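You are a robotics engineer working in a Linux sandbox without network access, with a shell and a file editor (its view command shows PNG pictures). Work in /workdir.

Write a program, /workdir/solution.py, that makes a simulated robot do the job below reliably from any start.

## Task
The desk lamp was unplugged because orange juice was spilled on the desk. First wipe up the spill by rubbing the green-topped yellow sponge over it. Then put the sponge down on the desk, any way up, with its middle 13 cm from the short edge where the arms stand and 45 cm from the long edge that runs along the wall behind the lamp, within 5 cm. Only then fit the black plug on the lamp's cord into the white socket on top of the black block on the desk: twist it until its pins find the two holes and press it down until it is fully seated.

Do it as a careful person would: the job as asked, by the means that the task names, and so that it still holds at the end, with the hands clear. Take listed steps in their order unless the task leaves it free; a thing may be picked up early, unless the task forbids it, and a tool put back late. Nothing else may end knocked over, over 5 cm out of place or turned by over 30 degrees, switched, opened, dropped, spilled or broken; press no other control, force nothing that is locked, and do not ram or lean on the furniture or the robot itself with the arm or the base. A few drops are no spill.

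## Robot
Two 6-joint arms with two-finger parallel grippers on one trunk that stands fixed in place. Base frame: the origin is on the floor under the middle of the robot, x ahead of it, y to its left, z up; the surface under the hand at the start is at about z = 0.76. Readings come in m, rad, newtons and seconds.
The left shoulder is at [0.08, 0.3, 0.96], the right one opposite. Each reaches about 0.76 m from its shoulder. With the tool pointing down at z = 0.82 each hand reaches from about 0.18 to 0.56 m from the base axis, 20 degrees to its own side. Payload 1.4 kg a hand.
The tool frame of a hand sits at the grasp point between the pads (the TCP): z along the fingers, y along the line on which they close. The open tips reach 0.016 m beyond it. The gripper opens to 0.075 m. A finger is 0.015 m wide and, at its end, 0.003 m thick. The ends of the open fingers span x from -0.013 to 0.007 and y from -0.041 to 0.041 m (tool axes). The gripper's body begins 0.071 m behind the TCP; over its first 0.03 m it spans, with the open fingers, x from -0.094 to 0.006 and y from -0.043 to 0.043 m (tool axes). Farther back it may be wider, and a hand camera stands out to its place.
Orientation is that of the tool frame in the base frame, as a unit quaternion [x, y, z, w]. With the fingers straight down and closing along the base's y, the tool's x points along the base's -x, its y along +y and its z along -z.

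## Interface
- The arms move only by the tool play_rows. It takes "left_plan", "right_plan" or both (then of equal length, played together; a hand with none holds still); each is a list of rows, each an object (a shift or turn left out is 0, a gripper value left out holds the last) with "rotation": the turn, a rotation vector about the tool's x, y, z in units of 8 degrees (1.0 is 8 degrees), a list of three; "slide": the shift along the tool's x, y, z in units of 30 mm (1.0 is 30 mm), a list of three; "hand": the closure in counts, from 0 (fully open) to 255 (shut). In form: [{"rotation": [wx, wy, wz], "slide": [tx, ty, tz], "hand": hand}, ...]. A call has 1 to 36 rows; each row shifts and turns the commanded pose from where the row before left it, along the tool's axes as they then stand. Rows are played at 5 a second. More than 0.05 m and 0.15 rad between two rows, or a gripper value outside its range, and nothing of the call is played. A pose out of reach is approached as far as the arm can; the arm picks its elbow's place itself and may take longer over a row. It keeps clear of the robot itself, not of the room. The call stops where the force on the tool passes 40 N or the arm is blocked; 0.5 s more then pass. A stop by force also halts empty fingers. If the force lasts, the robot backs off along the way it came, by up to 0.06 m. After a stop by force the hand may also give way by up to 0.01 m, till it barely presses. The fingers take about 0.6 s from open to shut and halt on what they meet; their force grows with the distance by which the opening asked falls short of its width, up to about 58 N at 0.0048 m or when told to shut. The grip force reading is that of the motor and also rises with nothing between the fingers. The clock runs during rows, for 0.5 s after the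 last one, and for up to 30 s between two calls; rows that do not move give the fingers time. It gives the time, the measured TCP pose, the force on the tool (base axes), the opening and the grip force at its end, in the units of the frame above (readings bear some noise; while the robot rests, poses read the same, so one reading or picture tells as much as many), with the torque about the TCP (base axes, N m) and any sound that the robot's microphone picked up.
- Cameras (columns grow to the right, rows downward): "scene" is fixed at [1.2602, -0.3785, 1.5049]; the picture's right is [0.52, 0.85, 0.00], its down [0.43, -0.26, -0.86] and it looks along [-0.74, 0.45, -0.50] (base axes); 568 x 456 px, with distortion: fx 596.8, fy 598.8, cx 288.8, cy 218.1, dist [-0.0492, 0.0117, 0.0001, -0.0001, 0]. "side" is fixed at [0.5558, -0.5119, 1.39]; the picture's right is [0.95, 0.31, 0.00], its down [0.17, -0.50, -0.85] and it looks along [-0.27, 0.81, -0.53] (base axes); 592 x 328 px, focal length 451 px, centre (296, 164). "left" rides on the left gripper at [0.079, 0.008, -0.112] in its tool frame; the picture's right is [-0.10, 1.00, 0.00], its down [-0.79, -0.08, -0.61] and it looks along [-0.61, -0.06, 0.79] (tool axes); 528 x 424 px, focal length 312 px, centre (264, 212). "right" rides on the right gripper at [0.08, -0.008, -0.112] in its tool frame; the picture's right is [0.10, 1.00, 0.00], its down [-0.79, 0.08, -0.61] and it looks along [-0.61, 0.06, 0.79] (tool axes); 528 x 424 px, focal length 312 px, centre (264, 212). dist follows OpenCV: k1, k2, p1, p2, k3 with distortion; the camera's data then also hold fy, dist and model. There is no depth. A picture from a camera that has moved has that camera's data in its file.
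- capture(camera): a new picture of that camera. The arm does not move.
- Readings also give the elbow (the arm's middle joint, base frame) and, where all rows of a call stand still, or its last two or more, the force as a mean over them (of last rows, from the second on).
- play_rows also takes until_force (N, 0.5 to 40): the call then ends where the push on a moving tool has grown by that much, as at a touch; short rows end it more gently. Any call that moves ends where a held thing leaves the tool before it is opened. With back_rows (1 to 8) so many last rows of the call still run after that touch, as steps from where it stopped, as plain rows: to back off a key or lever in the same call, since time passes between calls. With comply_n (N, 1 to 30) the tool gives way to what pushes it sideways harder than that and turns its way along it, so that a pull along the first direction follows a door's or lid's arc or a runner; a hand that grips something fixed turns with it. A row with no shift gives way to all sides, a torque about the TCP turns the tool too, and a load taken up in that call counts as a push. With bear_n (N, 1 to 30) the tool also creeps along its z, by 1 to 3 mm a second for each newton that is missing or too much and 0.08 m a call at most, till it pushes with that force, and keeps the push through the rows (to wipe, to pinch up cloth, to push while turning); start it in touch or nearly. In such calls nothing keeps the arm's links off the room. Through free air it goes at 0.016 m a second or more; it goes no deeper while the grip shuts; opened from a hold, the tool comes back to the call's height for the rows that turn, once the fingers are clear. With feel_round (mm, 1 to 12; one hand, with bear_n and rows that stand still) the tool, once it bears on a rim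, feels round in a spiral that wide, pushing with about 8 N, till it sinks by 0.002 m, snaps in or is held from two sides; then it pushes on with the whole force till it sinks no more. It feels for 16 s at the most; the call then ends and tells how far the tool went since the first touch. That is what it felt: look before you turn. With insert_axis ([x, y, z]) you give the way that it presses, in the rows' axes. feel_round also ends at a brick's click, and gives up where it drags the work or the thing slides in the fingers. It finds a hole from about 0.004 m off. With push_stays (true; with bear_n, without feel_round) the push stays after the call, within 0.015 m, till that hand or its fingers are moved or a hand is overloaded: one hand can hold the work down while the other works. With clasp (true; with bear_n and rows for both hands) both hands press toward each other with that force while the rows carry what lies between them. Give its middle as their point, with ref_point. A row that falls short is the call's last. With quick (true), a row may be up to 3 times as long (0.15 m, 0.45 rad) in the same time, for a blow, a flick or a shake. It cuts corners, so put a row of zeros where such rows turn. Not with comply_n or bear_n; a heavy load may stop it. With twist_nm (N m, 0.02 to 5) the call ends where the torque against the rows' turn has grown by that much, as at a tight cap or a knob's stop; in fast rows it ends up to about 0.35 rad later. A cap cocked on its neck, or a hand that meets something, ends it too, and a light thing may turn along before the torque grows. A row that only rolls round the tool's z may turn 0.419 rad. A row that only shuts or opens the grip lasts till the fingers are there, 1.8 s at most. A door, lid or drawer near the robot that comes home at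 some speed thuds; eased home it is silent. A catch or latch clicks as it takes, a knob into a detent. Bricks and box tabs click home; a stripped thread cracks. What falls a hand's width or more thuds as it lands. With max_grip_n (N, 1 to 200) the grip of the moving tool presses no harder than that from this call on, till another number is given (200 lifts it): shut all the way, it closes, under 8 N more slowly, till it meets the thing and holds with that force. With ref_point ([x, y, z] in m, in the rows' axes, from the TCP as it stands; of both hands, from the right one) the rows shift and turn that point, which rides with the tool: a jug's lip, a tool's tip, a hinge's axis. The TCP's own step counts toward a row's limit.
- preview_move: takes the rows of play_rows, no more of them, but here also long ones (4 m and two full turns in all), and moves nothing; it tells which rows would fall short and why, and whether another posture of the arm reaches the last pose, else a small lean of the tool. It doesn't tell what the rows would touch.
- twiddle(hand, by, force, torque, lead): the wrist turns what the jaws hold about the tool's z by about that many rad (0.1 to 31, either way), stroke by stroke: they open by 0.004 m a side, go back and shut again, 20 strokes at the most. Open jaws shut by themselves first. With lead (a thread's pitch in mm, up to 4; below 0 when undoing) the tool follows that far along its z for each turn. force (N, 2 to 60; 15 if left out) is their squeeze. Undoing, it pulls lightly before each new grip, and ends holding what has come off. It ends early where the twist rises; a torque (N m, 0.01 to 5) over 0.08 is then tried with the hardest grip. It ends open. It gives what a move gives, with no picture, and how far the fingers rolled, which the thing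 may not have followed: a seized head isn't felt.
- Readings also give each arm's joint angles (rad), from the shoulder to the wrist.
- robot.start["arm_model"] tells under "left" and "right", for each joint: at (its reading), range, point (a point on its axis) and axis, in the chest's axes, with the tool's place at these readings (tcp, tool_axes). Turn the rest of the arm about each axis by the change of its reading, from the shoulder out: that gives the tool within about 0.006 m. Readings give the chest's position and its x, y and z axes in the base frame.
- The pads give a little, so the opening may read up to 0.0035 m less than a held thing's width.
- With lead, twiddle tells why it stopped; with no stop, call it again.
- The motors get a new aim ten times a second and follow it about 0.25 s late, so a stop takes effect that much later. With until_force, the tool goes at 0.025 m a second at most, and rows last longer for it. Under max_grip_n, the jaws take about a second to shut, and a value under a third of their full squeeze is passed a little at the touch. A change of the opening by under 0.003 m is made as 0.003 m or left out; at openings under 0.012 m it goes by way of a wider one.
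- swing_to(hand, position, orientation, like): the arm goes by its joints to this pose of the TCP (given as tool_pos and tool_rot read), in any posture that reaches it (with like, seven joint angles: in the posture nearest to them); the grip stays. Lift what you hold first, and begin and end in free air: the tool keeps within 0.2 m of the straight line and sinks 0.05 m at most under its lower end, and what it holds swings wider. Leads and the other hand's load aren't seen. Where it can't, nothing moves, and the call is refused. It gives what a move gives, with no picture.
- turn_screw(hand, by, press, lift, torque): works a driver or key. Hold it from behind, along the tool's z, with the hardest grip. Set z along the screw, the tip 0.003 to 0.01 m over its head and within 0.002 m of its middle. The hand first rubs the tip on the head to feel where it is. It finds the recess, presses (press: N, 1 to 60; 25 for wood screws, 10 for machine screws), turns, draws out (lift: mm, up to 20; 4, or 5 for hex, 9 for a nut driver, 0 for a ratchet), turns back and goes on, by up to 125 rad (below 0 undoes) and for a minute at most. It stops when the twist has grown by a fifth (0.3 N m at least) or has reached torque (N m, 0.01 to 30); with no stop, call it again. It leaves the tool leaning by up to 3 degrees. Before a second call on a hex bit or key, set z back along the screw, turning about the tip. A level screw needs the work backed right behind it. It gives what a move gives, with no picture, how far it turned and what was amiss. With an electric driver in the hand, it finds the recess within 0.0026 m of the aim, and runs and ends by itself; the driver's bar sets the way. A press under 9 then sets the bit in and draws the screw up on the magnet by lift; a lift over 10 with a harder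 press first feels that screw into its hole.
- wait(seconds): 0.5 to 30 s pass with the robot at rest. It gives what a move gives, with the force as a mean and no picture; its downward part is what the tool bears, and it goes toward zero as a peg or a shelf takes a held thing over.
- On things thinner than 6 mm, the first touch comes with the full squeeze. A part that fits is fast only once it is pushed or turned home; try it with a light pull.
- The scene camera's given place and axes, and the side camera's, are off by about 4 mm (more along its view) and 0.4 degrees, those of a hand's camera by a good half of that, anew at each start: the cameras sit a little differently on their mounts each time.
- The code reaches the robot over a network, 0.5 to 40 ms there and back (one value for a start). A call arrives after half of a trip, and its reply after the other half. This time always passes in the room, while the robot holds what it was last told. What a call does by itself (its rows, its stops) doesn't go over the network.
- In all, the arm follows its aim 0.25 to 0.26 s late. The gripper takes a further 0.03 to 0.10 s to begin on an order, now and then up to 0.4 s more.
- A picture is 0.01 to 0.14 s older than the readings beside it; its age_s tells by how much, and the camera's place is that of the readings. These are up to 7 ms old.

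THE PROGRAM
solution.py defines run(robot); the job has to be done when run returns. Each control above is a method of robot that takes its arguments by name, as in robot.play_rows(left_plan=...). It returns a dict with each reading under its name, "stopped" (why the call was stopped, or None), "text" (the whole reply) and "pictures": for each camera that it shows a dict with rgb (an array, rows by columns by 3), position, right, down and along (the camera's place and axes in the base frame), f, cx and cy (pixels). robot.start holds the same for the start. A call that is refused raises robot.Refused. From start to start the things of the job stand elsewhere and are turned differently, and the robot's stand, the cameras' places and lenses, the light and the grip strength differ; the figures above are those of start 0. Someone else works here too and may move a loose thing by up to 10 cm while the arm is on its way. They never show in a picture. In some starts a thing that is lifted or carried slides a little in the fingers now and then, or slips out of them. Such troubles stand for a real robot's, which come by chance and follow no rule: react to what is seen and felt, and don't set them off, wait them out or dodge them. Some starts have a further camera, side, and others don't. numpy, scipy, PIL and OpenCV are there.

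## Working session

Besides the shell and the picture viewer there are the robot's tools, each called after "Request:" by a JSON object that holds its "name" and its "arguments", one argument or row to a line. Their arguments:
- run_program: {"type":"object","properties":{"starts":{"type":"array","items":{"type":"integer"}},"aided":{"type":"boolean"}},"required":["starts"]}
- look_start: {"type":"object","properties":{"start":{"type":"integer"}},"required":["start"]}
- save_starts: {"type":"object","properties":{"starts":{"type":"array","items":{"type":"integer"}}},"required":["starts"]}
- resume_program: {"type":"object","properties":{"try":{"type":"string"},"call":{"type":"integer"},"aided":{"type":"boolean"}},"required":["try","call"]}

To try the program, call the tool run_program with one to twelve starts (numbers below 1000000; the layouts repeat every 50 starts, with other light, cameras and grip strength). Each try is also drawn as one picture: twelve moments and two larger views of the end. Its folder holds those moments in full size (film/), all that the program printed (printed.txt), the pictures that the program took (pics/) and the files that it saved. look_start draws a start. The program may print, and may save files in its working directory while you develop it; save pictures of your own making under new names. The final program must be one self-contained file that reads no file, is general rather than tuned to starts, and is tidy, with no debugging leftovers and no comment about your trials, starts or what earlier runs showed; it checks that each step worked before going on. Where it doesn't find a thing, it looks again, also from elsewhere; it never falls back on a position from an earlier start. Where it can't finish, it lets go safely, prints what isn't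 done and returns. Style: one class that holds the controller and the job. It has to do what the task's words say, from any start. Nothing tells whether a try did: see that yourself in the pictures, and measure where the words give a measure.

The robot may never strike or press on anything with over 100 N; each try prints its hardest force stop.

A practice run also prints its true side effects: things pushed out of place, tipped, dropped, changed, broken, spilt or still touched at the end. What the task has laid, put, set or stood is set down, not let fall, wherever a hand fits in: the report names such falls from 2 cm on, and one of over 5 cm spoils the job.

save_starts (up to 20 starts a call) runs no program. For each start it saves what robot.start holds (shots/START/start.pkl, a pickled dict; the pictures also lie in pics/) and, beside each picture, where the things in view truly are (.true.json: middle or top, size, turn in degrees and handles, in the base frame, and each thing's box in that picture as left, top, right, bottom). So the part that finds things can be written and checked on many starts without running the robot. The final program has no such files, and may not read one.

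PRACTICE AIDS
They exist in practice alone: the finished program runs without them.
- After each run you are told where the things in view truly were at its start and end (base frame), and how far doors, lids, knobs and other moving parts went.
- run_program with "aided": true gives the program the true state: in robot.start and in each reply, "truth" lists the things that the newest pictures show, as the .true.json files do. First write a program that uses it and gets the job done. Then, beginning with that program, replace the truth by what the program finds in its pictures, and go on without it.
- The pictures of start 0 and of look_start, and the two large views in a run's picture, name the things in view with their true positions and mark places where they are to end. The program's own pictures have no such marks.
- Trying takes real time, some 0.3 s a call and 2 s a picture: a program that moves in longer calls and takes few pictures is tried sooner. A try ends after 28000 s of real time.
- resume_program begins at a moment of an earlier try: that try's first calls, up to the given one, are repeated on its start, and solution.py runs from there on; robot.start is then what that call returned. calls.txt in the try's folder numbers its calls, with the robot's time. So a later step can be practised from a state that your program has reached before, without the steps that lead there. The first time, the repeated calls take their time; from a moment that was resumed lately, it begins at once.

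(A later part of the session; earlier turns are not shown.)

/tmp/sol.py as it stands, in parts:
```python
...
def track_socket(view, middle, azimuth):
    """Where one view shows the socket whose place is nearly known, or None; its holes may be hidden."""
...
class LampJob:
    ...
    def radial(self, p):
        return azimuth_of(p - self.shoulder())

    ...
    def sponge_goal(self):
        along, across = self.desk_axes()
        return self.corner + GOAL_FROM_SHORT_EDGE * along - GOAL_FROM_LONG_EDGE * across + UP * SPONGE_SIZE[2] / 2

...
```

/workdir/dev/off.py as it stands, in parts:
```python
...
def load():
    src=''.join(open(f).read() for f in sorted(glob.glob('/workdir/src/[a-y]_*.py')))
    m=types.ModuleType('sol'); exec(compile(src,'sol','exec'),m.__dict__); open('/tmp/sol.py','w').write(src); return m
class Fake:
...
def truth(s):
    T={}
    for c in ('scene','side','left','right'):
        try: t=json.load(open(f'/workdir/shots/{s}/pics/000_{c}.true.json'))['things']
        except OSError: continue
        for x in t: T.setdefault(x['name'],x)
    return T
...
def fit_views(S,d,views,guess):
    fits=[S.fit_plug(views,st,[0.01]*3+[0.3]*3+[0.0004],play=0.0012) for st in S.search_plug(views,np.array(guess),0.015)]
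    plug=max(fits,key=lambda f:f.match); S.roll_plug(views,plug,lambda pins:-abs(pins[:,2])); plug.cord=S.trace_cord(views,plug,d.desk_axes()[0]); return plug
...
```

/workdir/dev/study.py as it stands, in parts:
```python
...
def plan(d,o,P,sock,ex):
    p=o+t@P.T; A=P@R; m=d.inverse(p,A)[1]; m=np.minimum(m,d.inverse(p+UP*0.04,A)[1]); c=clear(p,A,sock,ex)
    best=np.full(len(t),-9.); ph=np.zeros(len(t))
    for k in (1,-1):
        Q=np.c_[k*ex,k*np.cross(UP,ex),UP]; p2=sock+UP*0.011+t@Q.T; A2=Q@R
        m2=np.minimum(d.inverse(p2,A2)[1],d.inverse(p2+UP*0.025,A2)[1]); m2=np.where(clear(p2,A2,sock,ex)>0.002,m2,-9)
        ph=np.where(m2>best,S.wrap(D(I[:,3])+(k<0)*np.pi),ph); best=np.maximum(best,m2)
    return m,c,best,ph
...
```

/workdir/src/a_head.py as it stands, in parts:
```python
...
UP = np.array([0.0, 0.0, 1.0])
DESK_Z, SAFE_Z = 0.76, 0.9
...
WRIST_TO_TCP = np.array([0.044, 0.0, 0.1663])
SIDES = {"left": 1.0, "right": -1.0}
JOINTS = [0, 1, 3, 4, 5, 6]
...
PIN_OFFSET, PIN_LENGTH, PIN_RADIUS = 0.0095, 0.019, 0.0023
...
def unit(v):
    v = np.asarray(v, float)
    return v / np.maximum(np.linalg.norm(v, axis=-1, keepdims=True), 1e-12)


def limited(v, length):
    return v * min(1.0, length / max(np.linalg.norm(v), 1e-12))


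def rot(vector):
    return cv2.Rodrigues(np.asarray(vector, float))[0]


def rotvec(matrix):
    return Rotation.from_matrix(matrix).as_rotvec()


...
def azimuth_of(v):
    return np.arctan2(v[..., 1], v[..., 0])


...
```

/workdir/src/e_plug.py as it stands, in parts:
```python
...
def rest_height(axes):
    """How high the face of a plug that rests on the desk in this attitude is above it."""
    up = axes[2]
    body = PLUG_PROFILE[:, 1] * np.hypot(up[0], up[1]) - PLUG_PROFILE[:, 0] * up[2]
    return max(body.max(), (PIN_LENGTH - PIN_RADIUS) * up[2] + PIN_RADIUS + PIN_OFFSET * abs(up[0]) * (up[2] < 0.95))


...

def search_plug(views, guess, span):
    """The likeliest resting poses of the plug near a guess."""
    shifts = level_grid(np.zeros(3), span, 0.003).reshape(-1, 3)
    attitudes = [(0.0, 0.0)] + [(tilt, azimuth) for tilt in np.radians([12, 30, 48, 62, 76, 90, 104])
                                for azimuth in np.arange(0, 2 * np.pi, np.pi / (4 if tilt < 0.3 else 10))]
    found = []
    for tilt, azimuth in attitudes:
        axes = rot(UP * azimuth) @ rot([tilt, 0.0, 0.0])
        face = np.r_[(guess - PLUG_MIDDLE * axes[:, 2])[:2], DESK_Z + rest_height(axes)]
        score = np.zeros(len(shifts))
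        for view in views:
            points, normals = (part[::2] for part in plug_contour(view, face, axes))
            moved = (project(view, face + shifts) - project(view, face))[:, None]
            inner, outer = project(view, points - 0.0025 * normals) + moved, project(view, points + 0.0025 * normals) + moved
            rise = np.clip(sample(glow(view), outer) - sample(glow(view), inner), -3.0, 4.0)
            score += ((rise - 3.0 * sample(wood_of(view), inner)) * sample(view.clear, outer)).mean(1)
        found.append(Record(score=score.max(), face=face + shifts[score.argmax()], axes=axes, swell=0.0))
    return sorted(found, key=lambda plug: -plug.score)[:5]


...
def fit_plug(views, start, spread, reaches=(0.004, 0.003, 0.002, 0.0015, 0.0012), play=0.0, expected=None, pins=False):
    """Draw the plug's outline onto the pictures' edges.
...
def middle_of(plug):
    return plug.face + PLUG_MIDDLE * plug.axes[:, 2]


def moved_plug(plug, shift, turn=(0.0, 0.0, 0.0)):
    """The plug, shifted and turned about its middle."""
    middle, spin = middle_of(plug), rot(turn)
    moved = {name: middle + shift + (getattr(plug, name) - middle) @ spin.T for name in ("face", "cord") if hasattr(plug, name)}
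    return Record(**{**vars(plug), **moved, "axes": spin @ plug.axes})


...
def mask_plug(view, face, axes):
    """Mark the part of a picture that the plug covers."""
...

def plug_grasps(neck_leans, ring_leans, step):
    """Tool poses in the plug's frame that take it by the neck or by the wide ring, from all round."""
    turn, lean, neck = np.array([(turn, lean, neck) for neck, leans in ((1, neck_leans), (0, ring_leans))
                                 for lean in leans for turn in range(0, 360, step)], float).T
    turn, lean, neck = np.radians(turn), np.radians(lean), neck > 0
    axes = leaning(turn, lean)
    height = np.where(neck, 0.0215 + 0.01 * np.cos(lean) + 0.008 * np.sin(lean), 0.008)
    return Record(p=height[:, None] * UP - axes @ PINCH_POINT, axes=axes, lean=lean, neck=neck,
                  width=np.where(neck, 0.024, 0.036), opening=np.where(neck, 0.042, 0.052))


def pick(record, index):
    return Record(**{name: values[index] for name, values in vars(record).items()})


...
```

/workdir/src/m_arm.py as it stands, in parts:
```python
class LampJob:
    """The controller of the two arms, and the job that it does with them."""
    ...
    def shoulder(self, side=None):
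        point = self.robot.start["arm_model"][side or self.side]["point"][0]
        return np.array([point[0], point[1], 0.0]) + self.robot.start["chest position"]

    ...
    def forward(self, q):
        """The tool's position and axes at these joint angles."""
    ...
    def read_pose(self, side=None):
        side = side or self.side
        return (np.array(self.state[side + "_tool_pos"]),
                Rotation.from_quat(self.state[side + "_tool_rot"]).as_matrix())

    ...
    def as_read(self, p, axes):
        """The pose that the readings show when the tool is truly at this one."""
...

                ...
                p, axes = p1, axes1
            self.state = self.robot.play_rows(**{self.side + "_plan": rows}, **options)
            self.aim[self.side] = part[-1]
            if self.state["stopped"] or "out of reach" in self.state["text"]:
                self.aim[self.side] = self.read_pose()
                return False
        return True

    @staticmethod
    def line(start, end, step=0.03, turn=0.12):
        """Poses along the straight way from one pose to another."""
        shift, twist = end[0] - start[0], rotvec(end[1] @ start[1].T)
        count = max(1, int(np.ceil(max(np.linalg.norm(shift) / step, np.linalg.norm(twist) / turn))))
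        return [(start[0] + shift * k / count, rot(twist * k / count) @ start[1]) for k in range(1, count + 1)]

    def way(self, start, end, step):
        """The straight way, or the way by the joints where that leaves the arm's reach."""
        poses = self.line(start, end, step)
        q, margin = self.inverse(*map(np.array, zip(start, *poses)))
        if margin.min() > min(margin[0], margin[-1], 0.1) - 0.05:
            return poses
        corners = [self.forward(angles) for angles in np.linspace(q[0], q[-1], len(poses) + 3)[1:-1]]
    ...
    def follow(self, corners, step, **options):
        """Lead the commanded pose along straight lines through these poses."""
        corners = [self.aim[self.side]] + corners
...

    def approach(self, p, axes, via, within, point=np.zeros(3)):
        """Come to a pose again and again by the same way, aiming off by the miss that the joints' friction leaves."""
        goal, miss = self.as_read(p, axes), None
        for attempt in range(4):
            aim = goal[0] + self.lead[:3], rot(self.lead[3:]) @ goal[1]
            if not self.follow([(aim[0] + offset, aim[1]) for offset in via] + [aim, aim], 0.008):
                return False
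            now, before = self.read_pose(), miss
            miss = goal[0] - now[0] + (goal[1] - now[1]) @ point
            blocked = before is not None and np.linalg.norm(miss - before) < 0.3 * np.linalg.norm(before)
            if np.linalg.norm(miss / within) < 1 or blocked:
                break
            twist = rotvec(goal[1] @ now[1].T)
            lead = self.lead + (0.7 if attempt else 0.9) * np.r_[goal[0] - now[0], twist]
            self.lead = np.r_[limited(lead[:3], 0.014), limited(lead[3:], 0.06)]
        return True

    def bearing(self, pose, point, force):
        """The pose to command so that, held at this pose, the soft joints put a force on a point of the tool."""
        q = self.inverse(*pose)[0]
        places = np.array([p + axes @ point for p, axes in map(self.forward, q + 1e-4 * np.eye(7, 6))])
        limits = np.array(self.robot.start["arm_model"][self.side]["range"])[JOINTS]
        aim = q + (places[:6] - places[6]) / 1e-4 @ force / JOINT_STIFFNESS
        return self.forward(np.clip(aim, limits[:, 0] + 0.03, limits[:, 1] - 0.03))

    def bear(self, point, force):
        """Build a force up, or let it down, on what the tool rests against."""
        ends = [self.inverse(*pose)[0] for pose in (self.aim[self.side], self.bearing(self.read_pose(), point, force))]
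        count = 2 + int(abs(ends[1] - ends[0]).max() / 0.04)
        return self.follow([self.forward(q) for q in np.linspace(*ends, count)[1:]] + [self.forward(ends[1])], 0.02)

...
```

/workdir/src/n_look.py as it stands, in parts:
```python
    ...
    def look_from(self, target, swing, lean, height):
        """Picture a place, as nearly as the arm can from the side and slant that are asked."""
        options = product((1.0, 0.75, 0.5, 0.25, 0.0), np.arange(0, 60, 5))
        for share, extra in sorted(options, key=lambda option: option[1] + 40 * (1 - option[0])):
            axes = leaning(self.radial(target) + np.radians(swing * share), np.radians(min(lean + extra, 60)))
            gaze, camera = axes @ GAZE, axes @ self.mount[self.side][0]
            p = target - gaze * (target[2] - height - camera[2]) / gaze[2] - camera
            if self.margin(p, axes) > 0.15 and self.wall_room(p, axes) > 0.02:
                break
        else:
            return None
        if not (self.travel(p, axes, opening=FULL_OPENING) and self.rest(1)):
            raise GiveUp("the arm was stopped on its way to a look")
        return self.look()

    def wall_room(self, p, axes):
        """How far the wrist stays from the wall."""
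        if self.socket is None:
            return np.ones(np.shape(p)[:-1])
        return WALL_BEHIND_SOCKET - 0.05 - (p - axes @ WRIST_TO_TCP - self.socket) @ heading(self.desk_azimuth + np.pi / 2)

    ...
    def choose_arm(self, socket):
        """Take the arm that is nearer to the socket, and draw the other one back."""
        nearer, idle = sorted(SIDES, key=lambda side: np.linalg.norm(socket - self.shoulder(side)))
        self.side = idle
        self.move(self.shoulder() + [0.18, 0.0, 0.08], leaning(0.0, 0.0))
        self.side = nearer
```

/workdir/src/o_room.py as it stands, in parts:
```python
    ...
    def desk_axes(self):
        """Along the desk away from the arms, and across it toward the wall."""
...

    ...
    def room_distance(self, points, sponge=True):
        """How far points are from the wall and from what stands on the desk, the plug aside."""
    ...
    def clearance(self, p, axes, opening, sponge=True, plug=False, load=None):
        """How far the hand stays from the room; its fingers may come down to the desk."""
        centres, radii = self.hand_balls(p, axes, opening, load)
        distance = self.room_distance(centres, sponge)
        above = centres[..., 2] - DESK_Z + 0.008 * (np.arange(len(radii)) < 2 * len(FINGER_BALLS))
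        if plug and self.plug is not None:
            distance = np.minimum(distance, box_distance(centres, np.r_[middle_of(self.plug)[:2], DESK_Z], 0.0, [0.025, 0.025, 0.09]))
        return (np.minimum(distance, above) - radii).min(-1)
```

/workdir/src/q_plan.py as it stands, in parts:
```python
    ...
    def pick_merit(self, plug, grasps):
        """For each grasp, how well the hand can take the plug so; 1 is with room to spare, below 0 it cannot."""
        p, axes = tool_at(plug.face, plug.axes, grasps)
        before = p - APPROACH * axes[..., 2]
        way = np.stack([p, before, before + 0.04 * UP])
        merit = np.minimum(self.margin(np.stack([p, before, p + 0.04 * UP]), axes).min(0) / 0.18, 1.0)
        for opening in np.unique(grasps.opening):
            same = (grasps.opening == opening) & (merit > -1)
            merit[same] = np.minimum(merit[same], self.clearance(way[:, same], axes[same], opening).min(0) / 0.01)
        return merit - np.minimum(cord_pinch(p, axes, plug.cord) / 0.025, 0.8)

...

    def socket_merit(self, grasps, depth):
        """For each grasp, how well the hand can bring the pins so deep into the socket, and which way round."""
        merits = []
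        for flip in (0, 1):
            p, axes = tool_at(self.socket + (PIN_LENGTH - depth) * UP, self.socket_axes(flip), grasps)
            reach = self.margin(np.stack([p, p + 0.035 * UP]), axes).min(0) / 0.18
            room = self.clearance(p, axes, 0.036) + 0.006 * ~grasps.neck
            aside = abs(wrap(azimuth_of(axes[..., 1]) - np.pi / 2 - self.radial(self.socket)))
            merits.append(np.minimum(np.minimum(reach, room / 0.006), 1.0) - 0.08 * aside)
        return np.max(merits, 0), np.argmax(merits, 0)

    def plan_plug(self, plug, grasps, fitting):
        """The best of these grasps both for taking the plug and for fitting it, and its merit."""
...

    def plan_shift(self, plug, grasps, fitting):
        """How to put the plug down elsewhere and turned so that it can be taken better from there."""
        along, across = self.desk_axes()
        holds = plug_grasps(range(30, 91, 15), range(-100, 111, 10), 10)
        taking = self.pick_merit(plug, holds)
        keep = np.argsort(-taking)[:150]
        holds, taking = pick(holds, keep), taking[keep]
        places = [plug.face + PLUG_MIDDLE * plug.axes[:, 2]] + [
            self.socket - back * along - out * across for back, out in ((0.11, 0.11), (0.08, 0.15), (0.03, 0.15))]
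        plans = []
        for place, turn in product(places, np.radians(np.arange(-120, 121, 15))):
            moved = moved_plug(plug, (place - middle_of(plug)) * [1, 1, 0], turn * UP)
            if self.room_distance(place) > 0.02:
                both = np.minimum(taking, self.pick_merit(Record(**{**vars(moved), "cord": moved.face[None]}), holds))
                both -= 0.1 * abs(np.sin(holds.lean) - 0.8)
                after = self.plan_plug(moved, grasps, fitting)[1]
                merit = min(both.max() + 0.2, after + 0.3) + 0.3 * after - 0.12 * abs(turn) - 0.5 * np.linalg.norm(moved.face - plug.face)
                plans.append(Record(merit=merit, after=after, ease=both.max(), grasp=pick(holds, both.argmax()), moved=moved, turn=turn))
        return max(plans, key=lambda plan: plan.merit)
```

View /tmp/m.png

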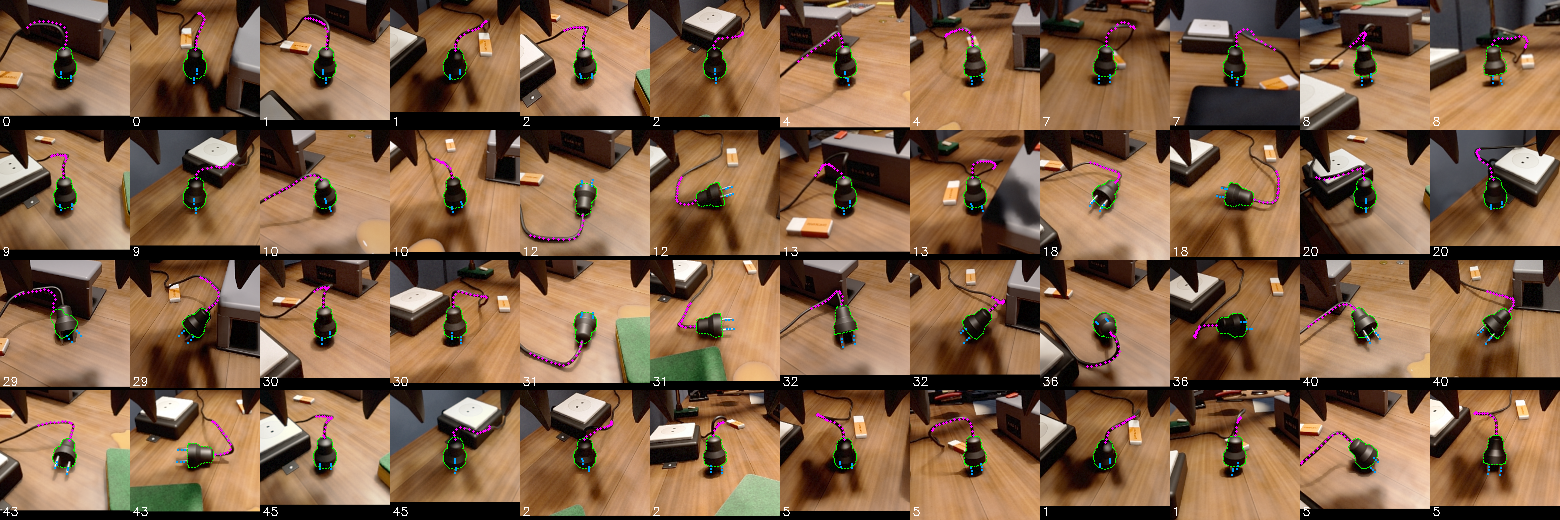

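```bash
cd /workdir && python3 - <<'E'
p='src/m_arm.py'; s=open(p).read()
a=s.index('    def approach('); b=s.index('    def bearing(')
s=s[:a]+'''    def come_to(self, goal, via):
        """Come to a pose of the readings by way of these offsets, aiming off by the lead that the joints need."""
        aim = goal[0] + self.lead[:3], rot(self.lead[3:]) @ goal[1]
        return self.follow([(aim[0] + offset, aim[1]) for offset in via] + [aim, aim], 0.008)

    def learn_lead(self, goal, gain):
        """Add a share of the present miss to the lead: on the same way, the joints' friction leaves the same miss."""
        now = self.read_pose()
        lead = self.lead + gain * np.r_[goal[0] - now[0], rotvec(goal[1] @ now[1].T)]
        self.lead = np.r_[limited(lead[:3], 0.014), limited(lead[3:], 0.06)]

    def approach(self, p, axes, via, within):
        """Come to a pose again and again until the tool is there, or is held off."""
        goal, miss = self.as_read(p, axes), None
        for attempt in range(4):
            if not self.come_to(goal, via):
                return False
            before, miss = miss, goal[0] - self.read_pose()[0]
            if np.linalg.norm(miss) < within or attempt and np.linalg.norm(miss - before) < 0.3 * np.linalg.norm(before):
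                break
            self.learn_lead(goal, 0.7 if attempt else 0.9)
        return True

'''+s[b:]
s=s.replace("def bear(self, point, force):","def bear(self, point, force, **options):").replace("[self.forward(ends[1])], 0.02)","[self.forward(ends[1])], 0.02, **options)")
open(p,'w').write(s)

p='src/n_look.py'; s=open(p).read()
s=s.replace("self.wall_room(p, axes) > 0.02","self.wall_room(p, axes) > 0.005").replace("WALL_BEHIND_SOCKET - 0.05 -","WALL_BEHIND_SOCKET - WRIST_RADIUS -").replace("[0.18, 0.0, 0.08]","[0.2, 0.0, 0.07]")
open(p,'w').write(s)
p='src/a_head.py'; s=open(p).read()
s=s.replace("SIDES = {","WRIST_RADIUS = 0.07\nSIDES = {")
open(p,'w').write(s)
p='src/o_room.py'; s=open(p).read()
s=s.replace("return (np.minimum(distance, above) - radii).min(-1)","return np.minimum((np.minimum(distance, above) - radii).min(-1), self.wall_room(p, axes))")
open(p,'w').write(s)

p='src/e_plug.py'; s=open(p).read()
s=s.replace('''def search_plug(views, guess, span):
    """The likeliest resting poses of the plug near a guess."""''','''def search_plug(views, guess, span, floor):
    """The likeliest poses in which the plug rests at this height near a guess."""''').replace("DESK_Z + rest_height(axes)]","floor + rest_height(axes)]")
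s=s.replace("def plug_grasps(",'''def measure_gap(view, socket, azimuth):
    """The plug that a view shows upright on the socket, with the gap under its face; None if there is none."""
    axes = rot(UP * azimuth)
    seen = track_socket(mask_plug(mask_plug(view, socket, axes), socket + PIN_LENGTH * UP, axes), socket, azimuth)
    starts = [Record(face=(seen.middle if seen else socket) + gap * UP, axes=axes, swell=-0.0003) for gap in np.arange(0, 0.021, 0.004)]
    plug = max((fit_plug([view], start, [0.0005, 0.0005, 0.01, 0.03, 0.03, 0.01, 0.0002]) for start in starts), key=lambda fit: fit.score)
    plug.gap = plug.face[2] - starts[0].face[2]
    return plug if plug.match > 0.3 else None


def plug_grasps(''')
s=s.replace('''def pick(record, index):''','''def as_grasps(hold, grasp):
    """A measured hold as a list of one grasp."""
    return pick(Record(**{**vars(grasp), "p": -hold.face @ hold.axes, "axes": hold.axes.T}), np.newaxis)


def pick(record, index):''').replace("{name: values[index] for","{name: np.asarray(values)[index] for")
s+='''

def slack_cord(plug, onward):
    """How the cord is likely to leave a plug that has been put down, when it runs on in this direction."""
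    angles = np.linspace(0, np.pi / 2, 6)[:, None]
    arch = plug.face + 0.055 * plug.axes[:, 2] + 0.02 * (np.sin(angles) * plug.axes[:, 2] + (1 - np.cos(angles)) * onward)
    return np.vstack([arch, arch[-1] + np.outer([0.01, 0.02, 0.03], onward)])
'''
open(p,'w').write(s)

p='src/q_plan.py'; s=open(p).read()
s=s.replace("        return merit - np.minimum(cord_pinch","        return merit - np.minimum(cord_pinch")
s=s.replace('''            room = self.clearance(p, axes, 0.036) + 0.006 * ~grasps.neck
''','''            room = np.minimum(self.clearance(p, axes, 0.036) + 0.006 * ~grasps.neck, self.wall_room(p + self.way_off(axes), axes) + 0.006)
''')
s=s.replace("    def socket_merit(",'''    @staticmethod
    def way_off(axes):
        """The step that takes the open fingers off the upright plug and out from under its cord."""
        return 0.012 * UP - 0.028 * unit(axes[..., 2] * [1, 1, 0])

    def socket_merit(''')
a=s.index('    def plan_shift(')
s=s[:a]+'''    def better_places(self, plug, grasps, fitting):
        """Poses on the desk to which the plug could be moved, with the merit of going on from each."""
        along, across = self.desk_axes()
        onward, middle = unit(along + 0.4 * across), middle_of(plug)
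        upright = moved_plug(plug, 0.0, rotvec(rot(UP * azimuth_of(np.cross(UP, onward))) @ plug.axes.T))
        attitudes = [(moved_plug(plug, 0.0, turn * UP), 0.1 * abs(turn)) for turn in np.radians(np.arange(-135, 136, 15))]
        attitudes += [(moved_plug(upright, 0.0, turn * UP), 0.1 + 0.2 * abs(np.sin(turn))) for turn in np.radians(np.arange(0, 360, 20))]
        spots = [self.socket - back * along - out * across for back, out in ((0.12, 0.1), (0.08, 0.15), (0.02, 0.15))]
        good = np.nonzero(fitting > 0.3)[0][::2]
        places = []
        for spot, (turned, cost) in product(spots + [middle] * int(self.room_distance(middle) > 0.025), attitudes):
            face = np.r_[(turned.face + spot - middle)[:2], DESK_Z + rest_height(turned.axes)]
            place = Record(face=face, axes=turned.axes)
            place.cord = slack_cord(place, onward)
            cost += 0.5 * np.linalg.norm(face - plug.face) + 0.3 * max(-place.axes[:, 2] @ onward, 0.0)
            place.merit = self.plan_plug(place, pick(grasps, good), fitting[good])[1] - cost
            places.append(place)
        return places

    def plan_shift(self, places, holds, taking):
        """The best of these holds for moving the plug, the place to move it to, and the merit of the plan."""
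        plans = []
        for place in places:
            ease = np.minimum(taking, self.pick_merit(Record(face=place.face, axes=place.axes, cord=place.face[None]), holds))
            ease -= 0.1 * abs(np.sin(holds.lean) - 0.8)
            merit = min(ease.max() + 0.15, 0.75) + 3 * min(ease.max() - 0.15, 0.0) + place.merit - 0.75
            plans.append((merit, pick(holds, ease.argmax()), place))
        return max(plans, key=lambda plan: plan[0])

    def shift_holds(self, plug):
        """The holds, of any slant, by which the plug is best taken off the desk, and their merits."""
        holds = plug_grasps(range(25, 91, 5), range(-110, 111, 10), 6)
        taking = self.pick_merit(plug, holds)
        keep = np.argsort(-taking)[:400:2]
        return pick(holds, keep), taking[keep]
'''
open(p,'w').write(s)
p='dev/off.py'; s=open(p).read()
s=s.replace("np.array(guess),0.015)","np.array(guess),0.015,S.DESK_Z)")
open(p,'w').write(s)
E
cat > /tmp/t12.py <<'E'
import sys; sys.path.insert(0,'/workdir/dev')
from off import *
import time
S=load(); np.set_printoptions(precision=2,suppress=True,linewidth=200)
LY={12:-61,16:-51,31:-67,36:-58,37:-55,41:-66,18:98,29:129,32:145,39:90,40:150,43:111,46:92,47:127}
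G=S.plug_grasps(range(25,86,5),range(25,71,5),5)
def setup(s):
    d=S.LampJob(Fake(s)); T=truth(s); d.side='right' if s==7 else 'left'
    d.socket=np.r_[T['desk socket']['centre'][:2],S.SOCKET_Z]; d.desk_azimuth=np.radians(T['desk socket']['yaw']); ex,ey=d.desk_axes(); d.corner=np.r_[d.socket[:2],0.76]-0.33*ex+0.07*ey
    B=np.zeros((141,141),np.uint8); B[66:107,54:75]=1; d.bulky=0.005*cv2.distanceTransform(1-B,cv2.DIST_L2,3)
    d.sponge=S.Record(middle=d.sponge_goal(),yaw=0.0); t=T['lamp plug']
    A=S.rot(S.UP*np.radians(t['yaw']))
    if s in LY: A=S.rot(S.UP*np.radians(LY[s]-90))@S.rot([np.radians(t['tilt']),0,0])
    face=np.array(t['centre'])-0.0105*A[:,2]; plug=S.Record(face=face,axes=A)
    plug.cord=S.slack_cord(plug,S.unit((d.corner+0.593*ex-0.03*ey-face)*[1,1,0]))
    return d,plug
def desc(d,plug): 
    a=plug.axes; return 'at %s tilt %.0f points %.0f pins %.0f'%((plug.face-d.socket)[:2],np.degrees(np.arccos(np.clip(a[2,2],-1,1))),np.degrees(S.azimuth_of(-a[:,2])),np.degrees(S.azimuth_of(a[:,0]))%180)
if __name__=='__main__':
  for s in [int(a) for a in sys.argv[1:]] or range(50):
    d,plug=setup(s)
    t0=time.process_time(); fit,flip=d.socket_merit(G,0.008); k=fit>-0.2; g=S.pick(G,k); fit=fit[k]
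    i,m=d.plan_plug(plug,g,fit)
    line=f"{s}{'L' if s in LY else ''} {m:.2f} {'' if g.neck[i] else 'ring'} {np.degrees(g.lean[i]):.0f}"
    if m<0.45:
        line='\n'+line+' r %.2f '%np.linalg.norm((d.socket-d.shoulder())[:2])+desc(d,plug)
        H,tk=d.shift_holds(plug); mm,h,pl=d.plan_shift(d.better_places(plug,g,fit),H,tk)
        line+=f" -> {mm:.2f} take {tk.max():.2f}/{d.pick_merit(plug,S.pick(h,np.newaxis))[0]:.2f} th {np.degrees(h.lean):.0f} {'' if h.neck else 'ring'} {desc(d,pl)} after {d.plan_plug(pl,g,fit)[1]:.2f} {time.process_time()-t0:.1f}s\n"
    print(line,end=' | ')
E
python3 /tmp/t12.py
```

```text
0 0.96  55 | 1 0.98  55 | 2 0.98  55 | 3 0.98  55 | 4 0.95  60 | 5 0.91  55 | 6 0.95  55 | 
7 -0.75  70 r 0.74 at [-0.06 -0.13] tilt 0 points -180 pins 68 -> -0.69 take 1.00/1.00 th 55  at [-0.06 -0.13] tilt 0 points -180 pins 68 after -0.69 0.6s
 | 
8 -4.03  80 r 0.72 at [ 0.01 -0.14] tilt 0 points -180 pins 79 -> -2.25 take -0.45/-0.45 th 65  at [-0.12 -0.1 ] tilt 0 points -180 pins 64 after 0.72 0.5s
 | 9 0.98  55 | 10 0.97  55 | 11 0.91  60 | 
12L -0.54  70 r 0.58 at [-0.   -0.17] tilt 105 points -61 pins 29 -> 0.68 take 1.00/1.00 th -70 ring at [-0.08 -0.16] tilt 105 points -76 pins 14 after 0.74 1.1s
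 | 13 0.89  60 | 14 0.99  50 | 15 0.95  60 | 16L 0.98  50 | 17 0.95  50 | 
18L -0.04  60 r 0.58 at [-0.05 -0.13] tilt 90 points 98 pins 8 -> 0.70 take 1.00/0.47 th 65  at [-0.04 -0.15] tilt 0 points 102 pins 112 after 0.95 1.3s
 | 19 0.98  55 | 20 0.99  50 | 21 0.90  55 | 22 0.70  60 | 23 0.92  60 | 24 0.99  50 | 25 0.92  55 | 26 0.99  50 | 27 0.99  50 | 28 0.96  60 | 
29L -1.45  70 r 0.52 at [ 0.02 -0.22] tilt 49 points 129 pins 39 -> 0.90 take 1.00/1.00 th 90 ring at [-0.08 -0.14] tilt 49 points 114 pins 24 after 0.99 1.6s
 | 30 0.66  65 | 
31L 0.05  70 r 0.67 at [-0.11 -0.14] tilt 90 points -67 pins 23 -> 0.78 take 1.00/0.95 th -40 ring at [-0.11 -0.13] tilt 0 points 57 pins 132 after 0.97 0.7s
 | 
32L -1.22  80 r 0.58 at [-0.04 -0.21] tilt 55 points 145 pins 55 -> 0.87 take 1.00/1.00 th 80 ring at [-0.09 -0.14] tilt 55 points 130 pins 40 after 0.94 1.2s
 | 33 0.93  50 | 34 0.95  55 | 35 0.99  50 | 36L 0.98  50 | 
37L 0.45  50 r 0.57 at [-0.08 -0.15] tilt 85 points -55 pins 35 -> 0.87 take 1.00/1.00 th -40 ring at [-0.08 -0.15] tilt 85 points -70 pins 20 after 0.89 1.3s
 | 38 0.99  50 | 39L 0.73 ring 60 | 
40L -3.02  80 r 0.52 at [-0.07 -0.23] tilt 75 points 150 pins 60 -> 0.79 take 1.00/1.00 th 110 ring at [-0.07 -0.25] tilt 75 points -135 pins 135 after 0.93 1.5s
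 | 41L 0.99  50 | 42 0.91  50 | 
43L -0.26  75 r 0.67 at [-0.1 -0.1] tilt 90 points 111 pins 21 -> -0.23 take 0.63/0.63 th 110 ring at [-0.13 -0.09] tilt 90 points 111 pins 21 after -0.21 0.7s
 | 44 0.96  55 | 45 0.99  50 | 46L 0.74 ring 60 | 
47L -0.26  75 r 0.48 at [-0.07 -0.2 ] tilt 90 points 127 pins 37 -> 0.73 take 1.00/1.00 th 110 ring at [-0.13 -0.09] tilt 90 points 127 pins 37 after 0.80 1.6s
 | 48 0.99  50 | 49 0.99  50 | 
```

```bash
cd /workdir && cat > /tmp/t27.py <<'E'
import sys; sys.argv=sys.argv[:1]; exec(open('/tmp/t12.py').read().split("if __name__")[0])
import collections
print(collections.Counter(tuple(truth(s)['desk socket']['centre'][:2])+(truth(s)['desk socket']['yaw'],) for s in range(50)))
for s,side in ((7,'right'),(7,'left'),(8,'left'),(43,'left')):
    d,plug=setup(s); d.side=side; fit,flip=d.socket_merit(G,0.008); tk=d.pick_merit(plug,G)
    print(s,side,d.socket,plug.face,'r',np.linalg.norm((d.socket-d.shoulder())[:2]),np.linalg.norm((plug.face-d.shoulder())[:2]),'radial',np.degrees([d.radial(d.socket),d.radial(plug.face)]),fit.max(),tk.max())
    for nm,m,pose in (('fit',fit,None),('take',tk,plug)):
        for neck in (1,0):
          for L in np.unique(G.lean):
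            k=(G.lean==L)&(G.neck==neck)&(m>0.0)
            if k.any(): 
                t=(np.degrees(S.azimuth_of(G.axes[k][:,:,1]))-90).round()%180; print('  ',nm,'neck' if neck else 'ring',round(np.degrees(L)),'%.2f'%m[k].max(),sorted(set(t.astype(int).tolist()))) if round(np.degrees(L))%10==0 else 0
E
python3 /tmp/t27.py; python3 -c "
import pickle;print(pickle.load(open('/workdir/shots/7/start.pkl','rb'))['arm_model']['left']['range'])"
```

```text
Counter({(0.53, 0.38, 0.0): 13, (0.58, 0.38, 0.0): 12, (0.63, 0.38, 0.0): 10, (0.73, 0.28, 0.0): 7, (0.58, 0.33, 0.0): 3, (0.785, -0.177, -45.0): 1, (0.78, 0.33, 0.0): 1, (0.68, 0.33, 0.0): 1, (0.73, 0.38, 0.0): 1, (0.63, 0.33, 0.0): 1})
7 right [ 0.79 -0.18  0.81] [ 0.72 -0.31  0.78] r 0.7351625942606166 0.6638271160475443 radial [ 9.63 -0.52] 0.9994854060095272 1.0
   fit neck 70 1.00 [35, 40, 45, 50, 55, 60, 65, 70]
   fit neck 80 1.00 [25, 30, 35, 40, 45, 50, 55, 60, 65, 70, 75, 80, 85]
   fit ring 70 1.00 [35, 40, 45, 50, 55, 60, 65, 70, 75]
   take neck 50 1.00 [85, 90, 95, 100, 105, 110, 115, 120]
   take neck 60 1.00 [70, 75, 80, 85, 90, 95, 100, 105, 110, 115, 120]
   take ring 50 1.00 [80, 85, 90, 95, 100, 105, 110, 115, 120]
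7 left [ 0.79 -0.18  0.81] [ 0.72 -0.31  0.78] r 0.8676773824411929 0.8988139073245361 radial [-33.35 -42.39] -5.47695400441683 -7.304136276118341
8 left [0.78 0.33 0.81] [0.79 0.19 0.78] r 0.7205248156725763 0.7385464169569845 radial [ 2.39 -8.25] 0.9966681314474255 -0.4203838562798571
   fit neck 70 1.00 [0, 5, 10, 15, 20, 25, 30, 155, 160, 165, 170, 175]
   fit neck 80 1.00 [0, 5, 10, 15, 20, 25, 30, 35, 40, 150, 155, 160, 165, 170, 175]
   fit ring 60 0.21 [0, 5]
   fit ring 70 1.00 [0, 5, 10, 15, 20, 25, 30, 155, 160, 165, 170, 175]
43 left [0.73 0.28 0.81] [0.63 0.18 0.78] r 0.6702014771693658 0.5848172909555994 radial [ -1.72 -11.47] 0.9976003616712169 0.23956684101418232
   fit neck 50 1.00 [0, 5, 10, 15, 160, 165, 170, 175]
   fit neck 60 1.00 [0, 5, 10, 15, 20, 25, 30, 35, 140, 145, 150, 155, 160, 165, 170, 175]
   fit neck 70 1.00 [0, 5, 10, 15, 20, 25, 30, 35, 40, 45, 145, 150, 155, 160, 165, 170, 175]
   fit neck 80 1.00 [0, 5, 10, 15, 20, 25, 30, 35, 40, 45, 50, 55, 150, 155, 160, 165, 170, 175]
   fit ring 50 1.00 [0, 5, 10, 15, 20, 155, 160, 165, 170, 175]
   fit ring 60 1.00 [0, 5, 10, 15, 20, 25, 30, 35, 40, 140, 145, 150, 155, 160, 165, 170, 175]
   fit ring 70 1.00 [0, 5, 10, 15, 20, 25, 30, 35, 40, 45, 145, 150, 155, 160, 165, 170, 175]
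   take neck 80 0.16 [135, 140]
[[-2.58309, 3.01942], [-1.53589, 2.05949], [0.0, 0.0], [0.03491, 3.05433], [-1.53589, 1.53589], [0.03491, 3.10669], [-2.05949, 2.05949]]
```

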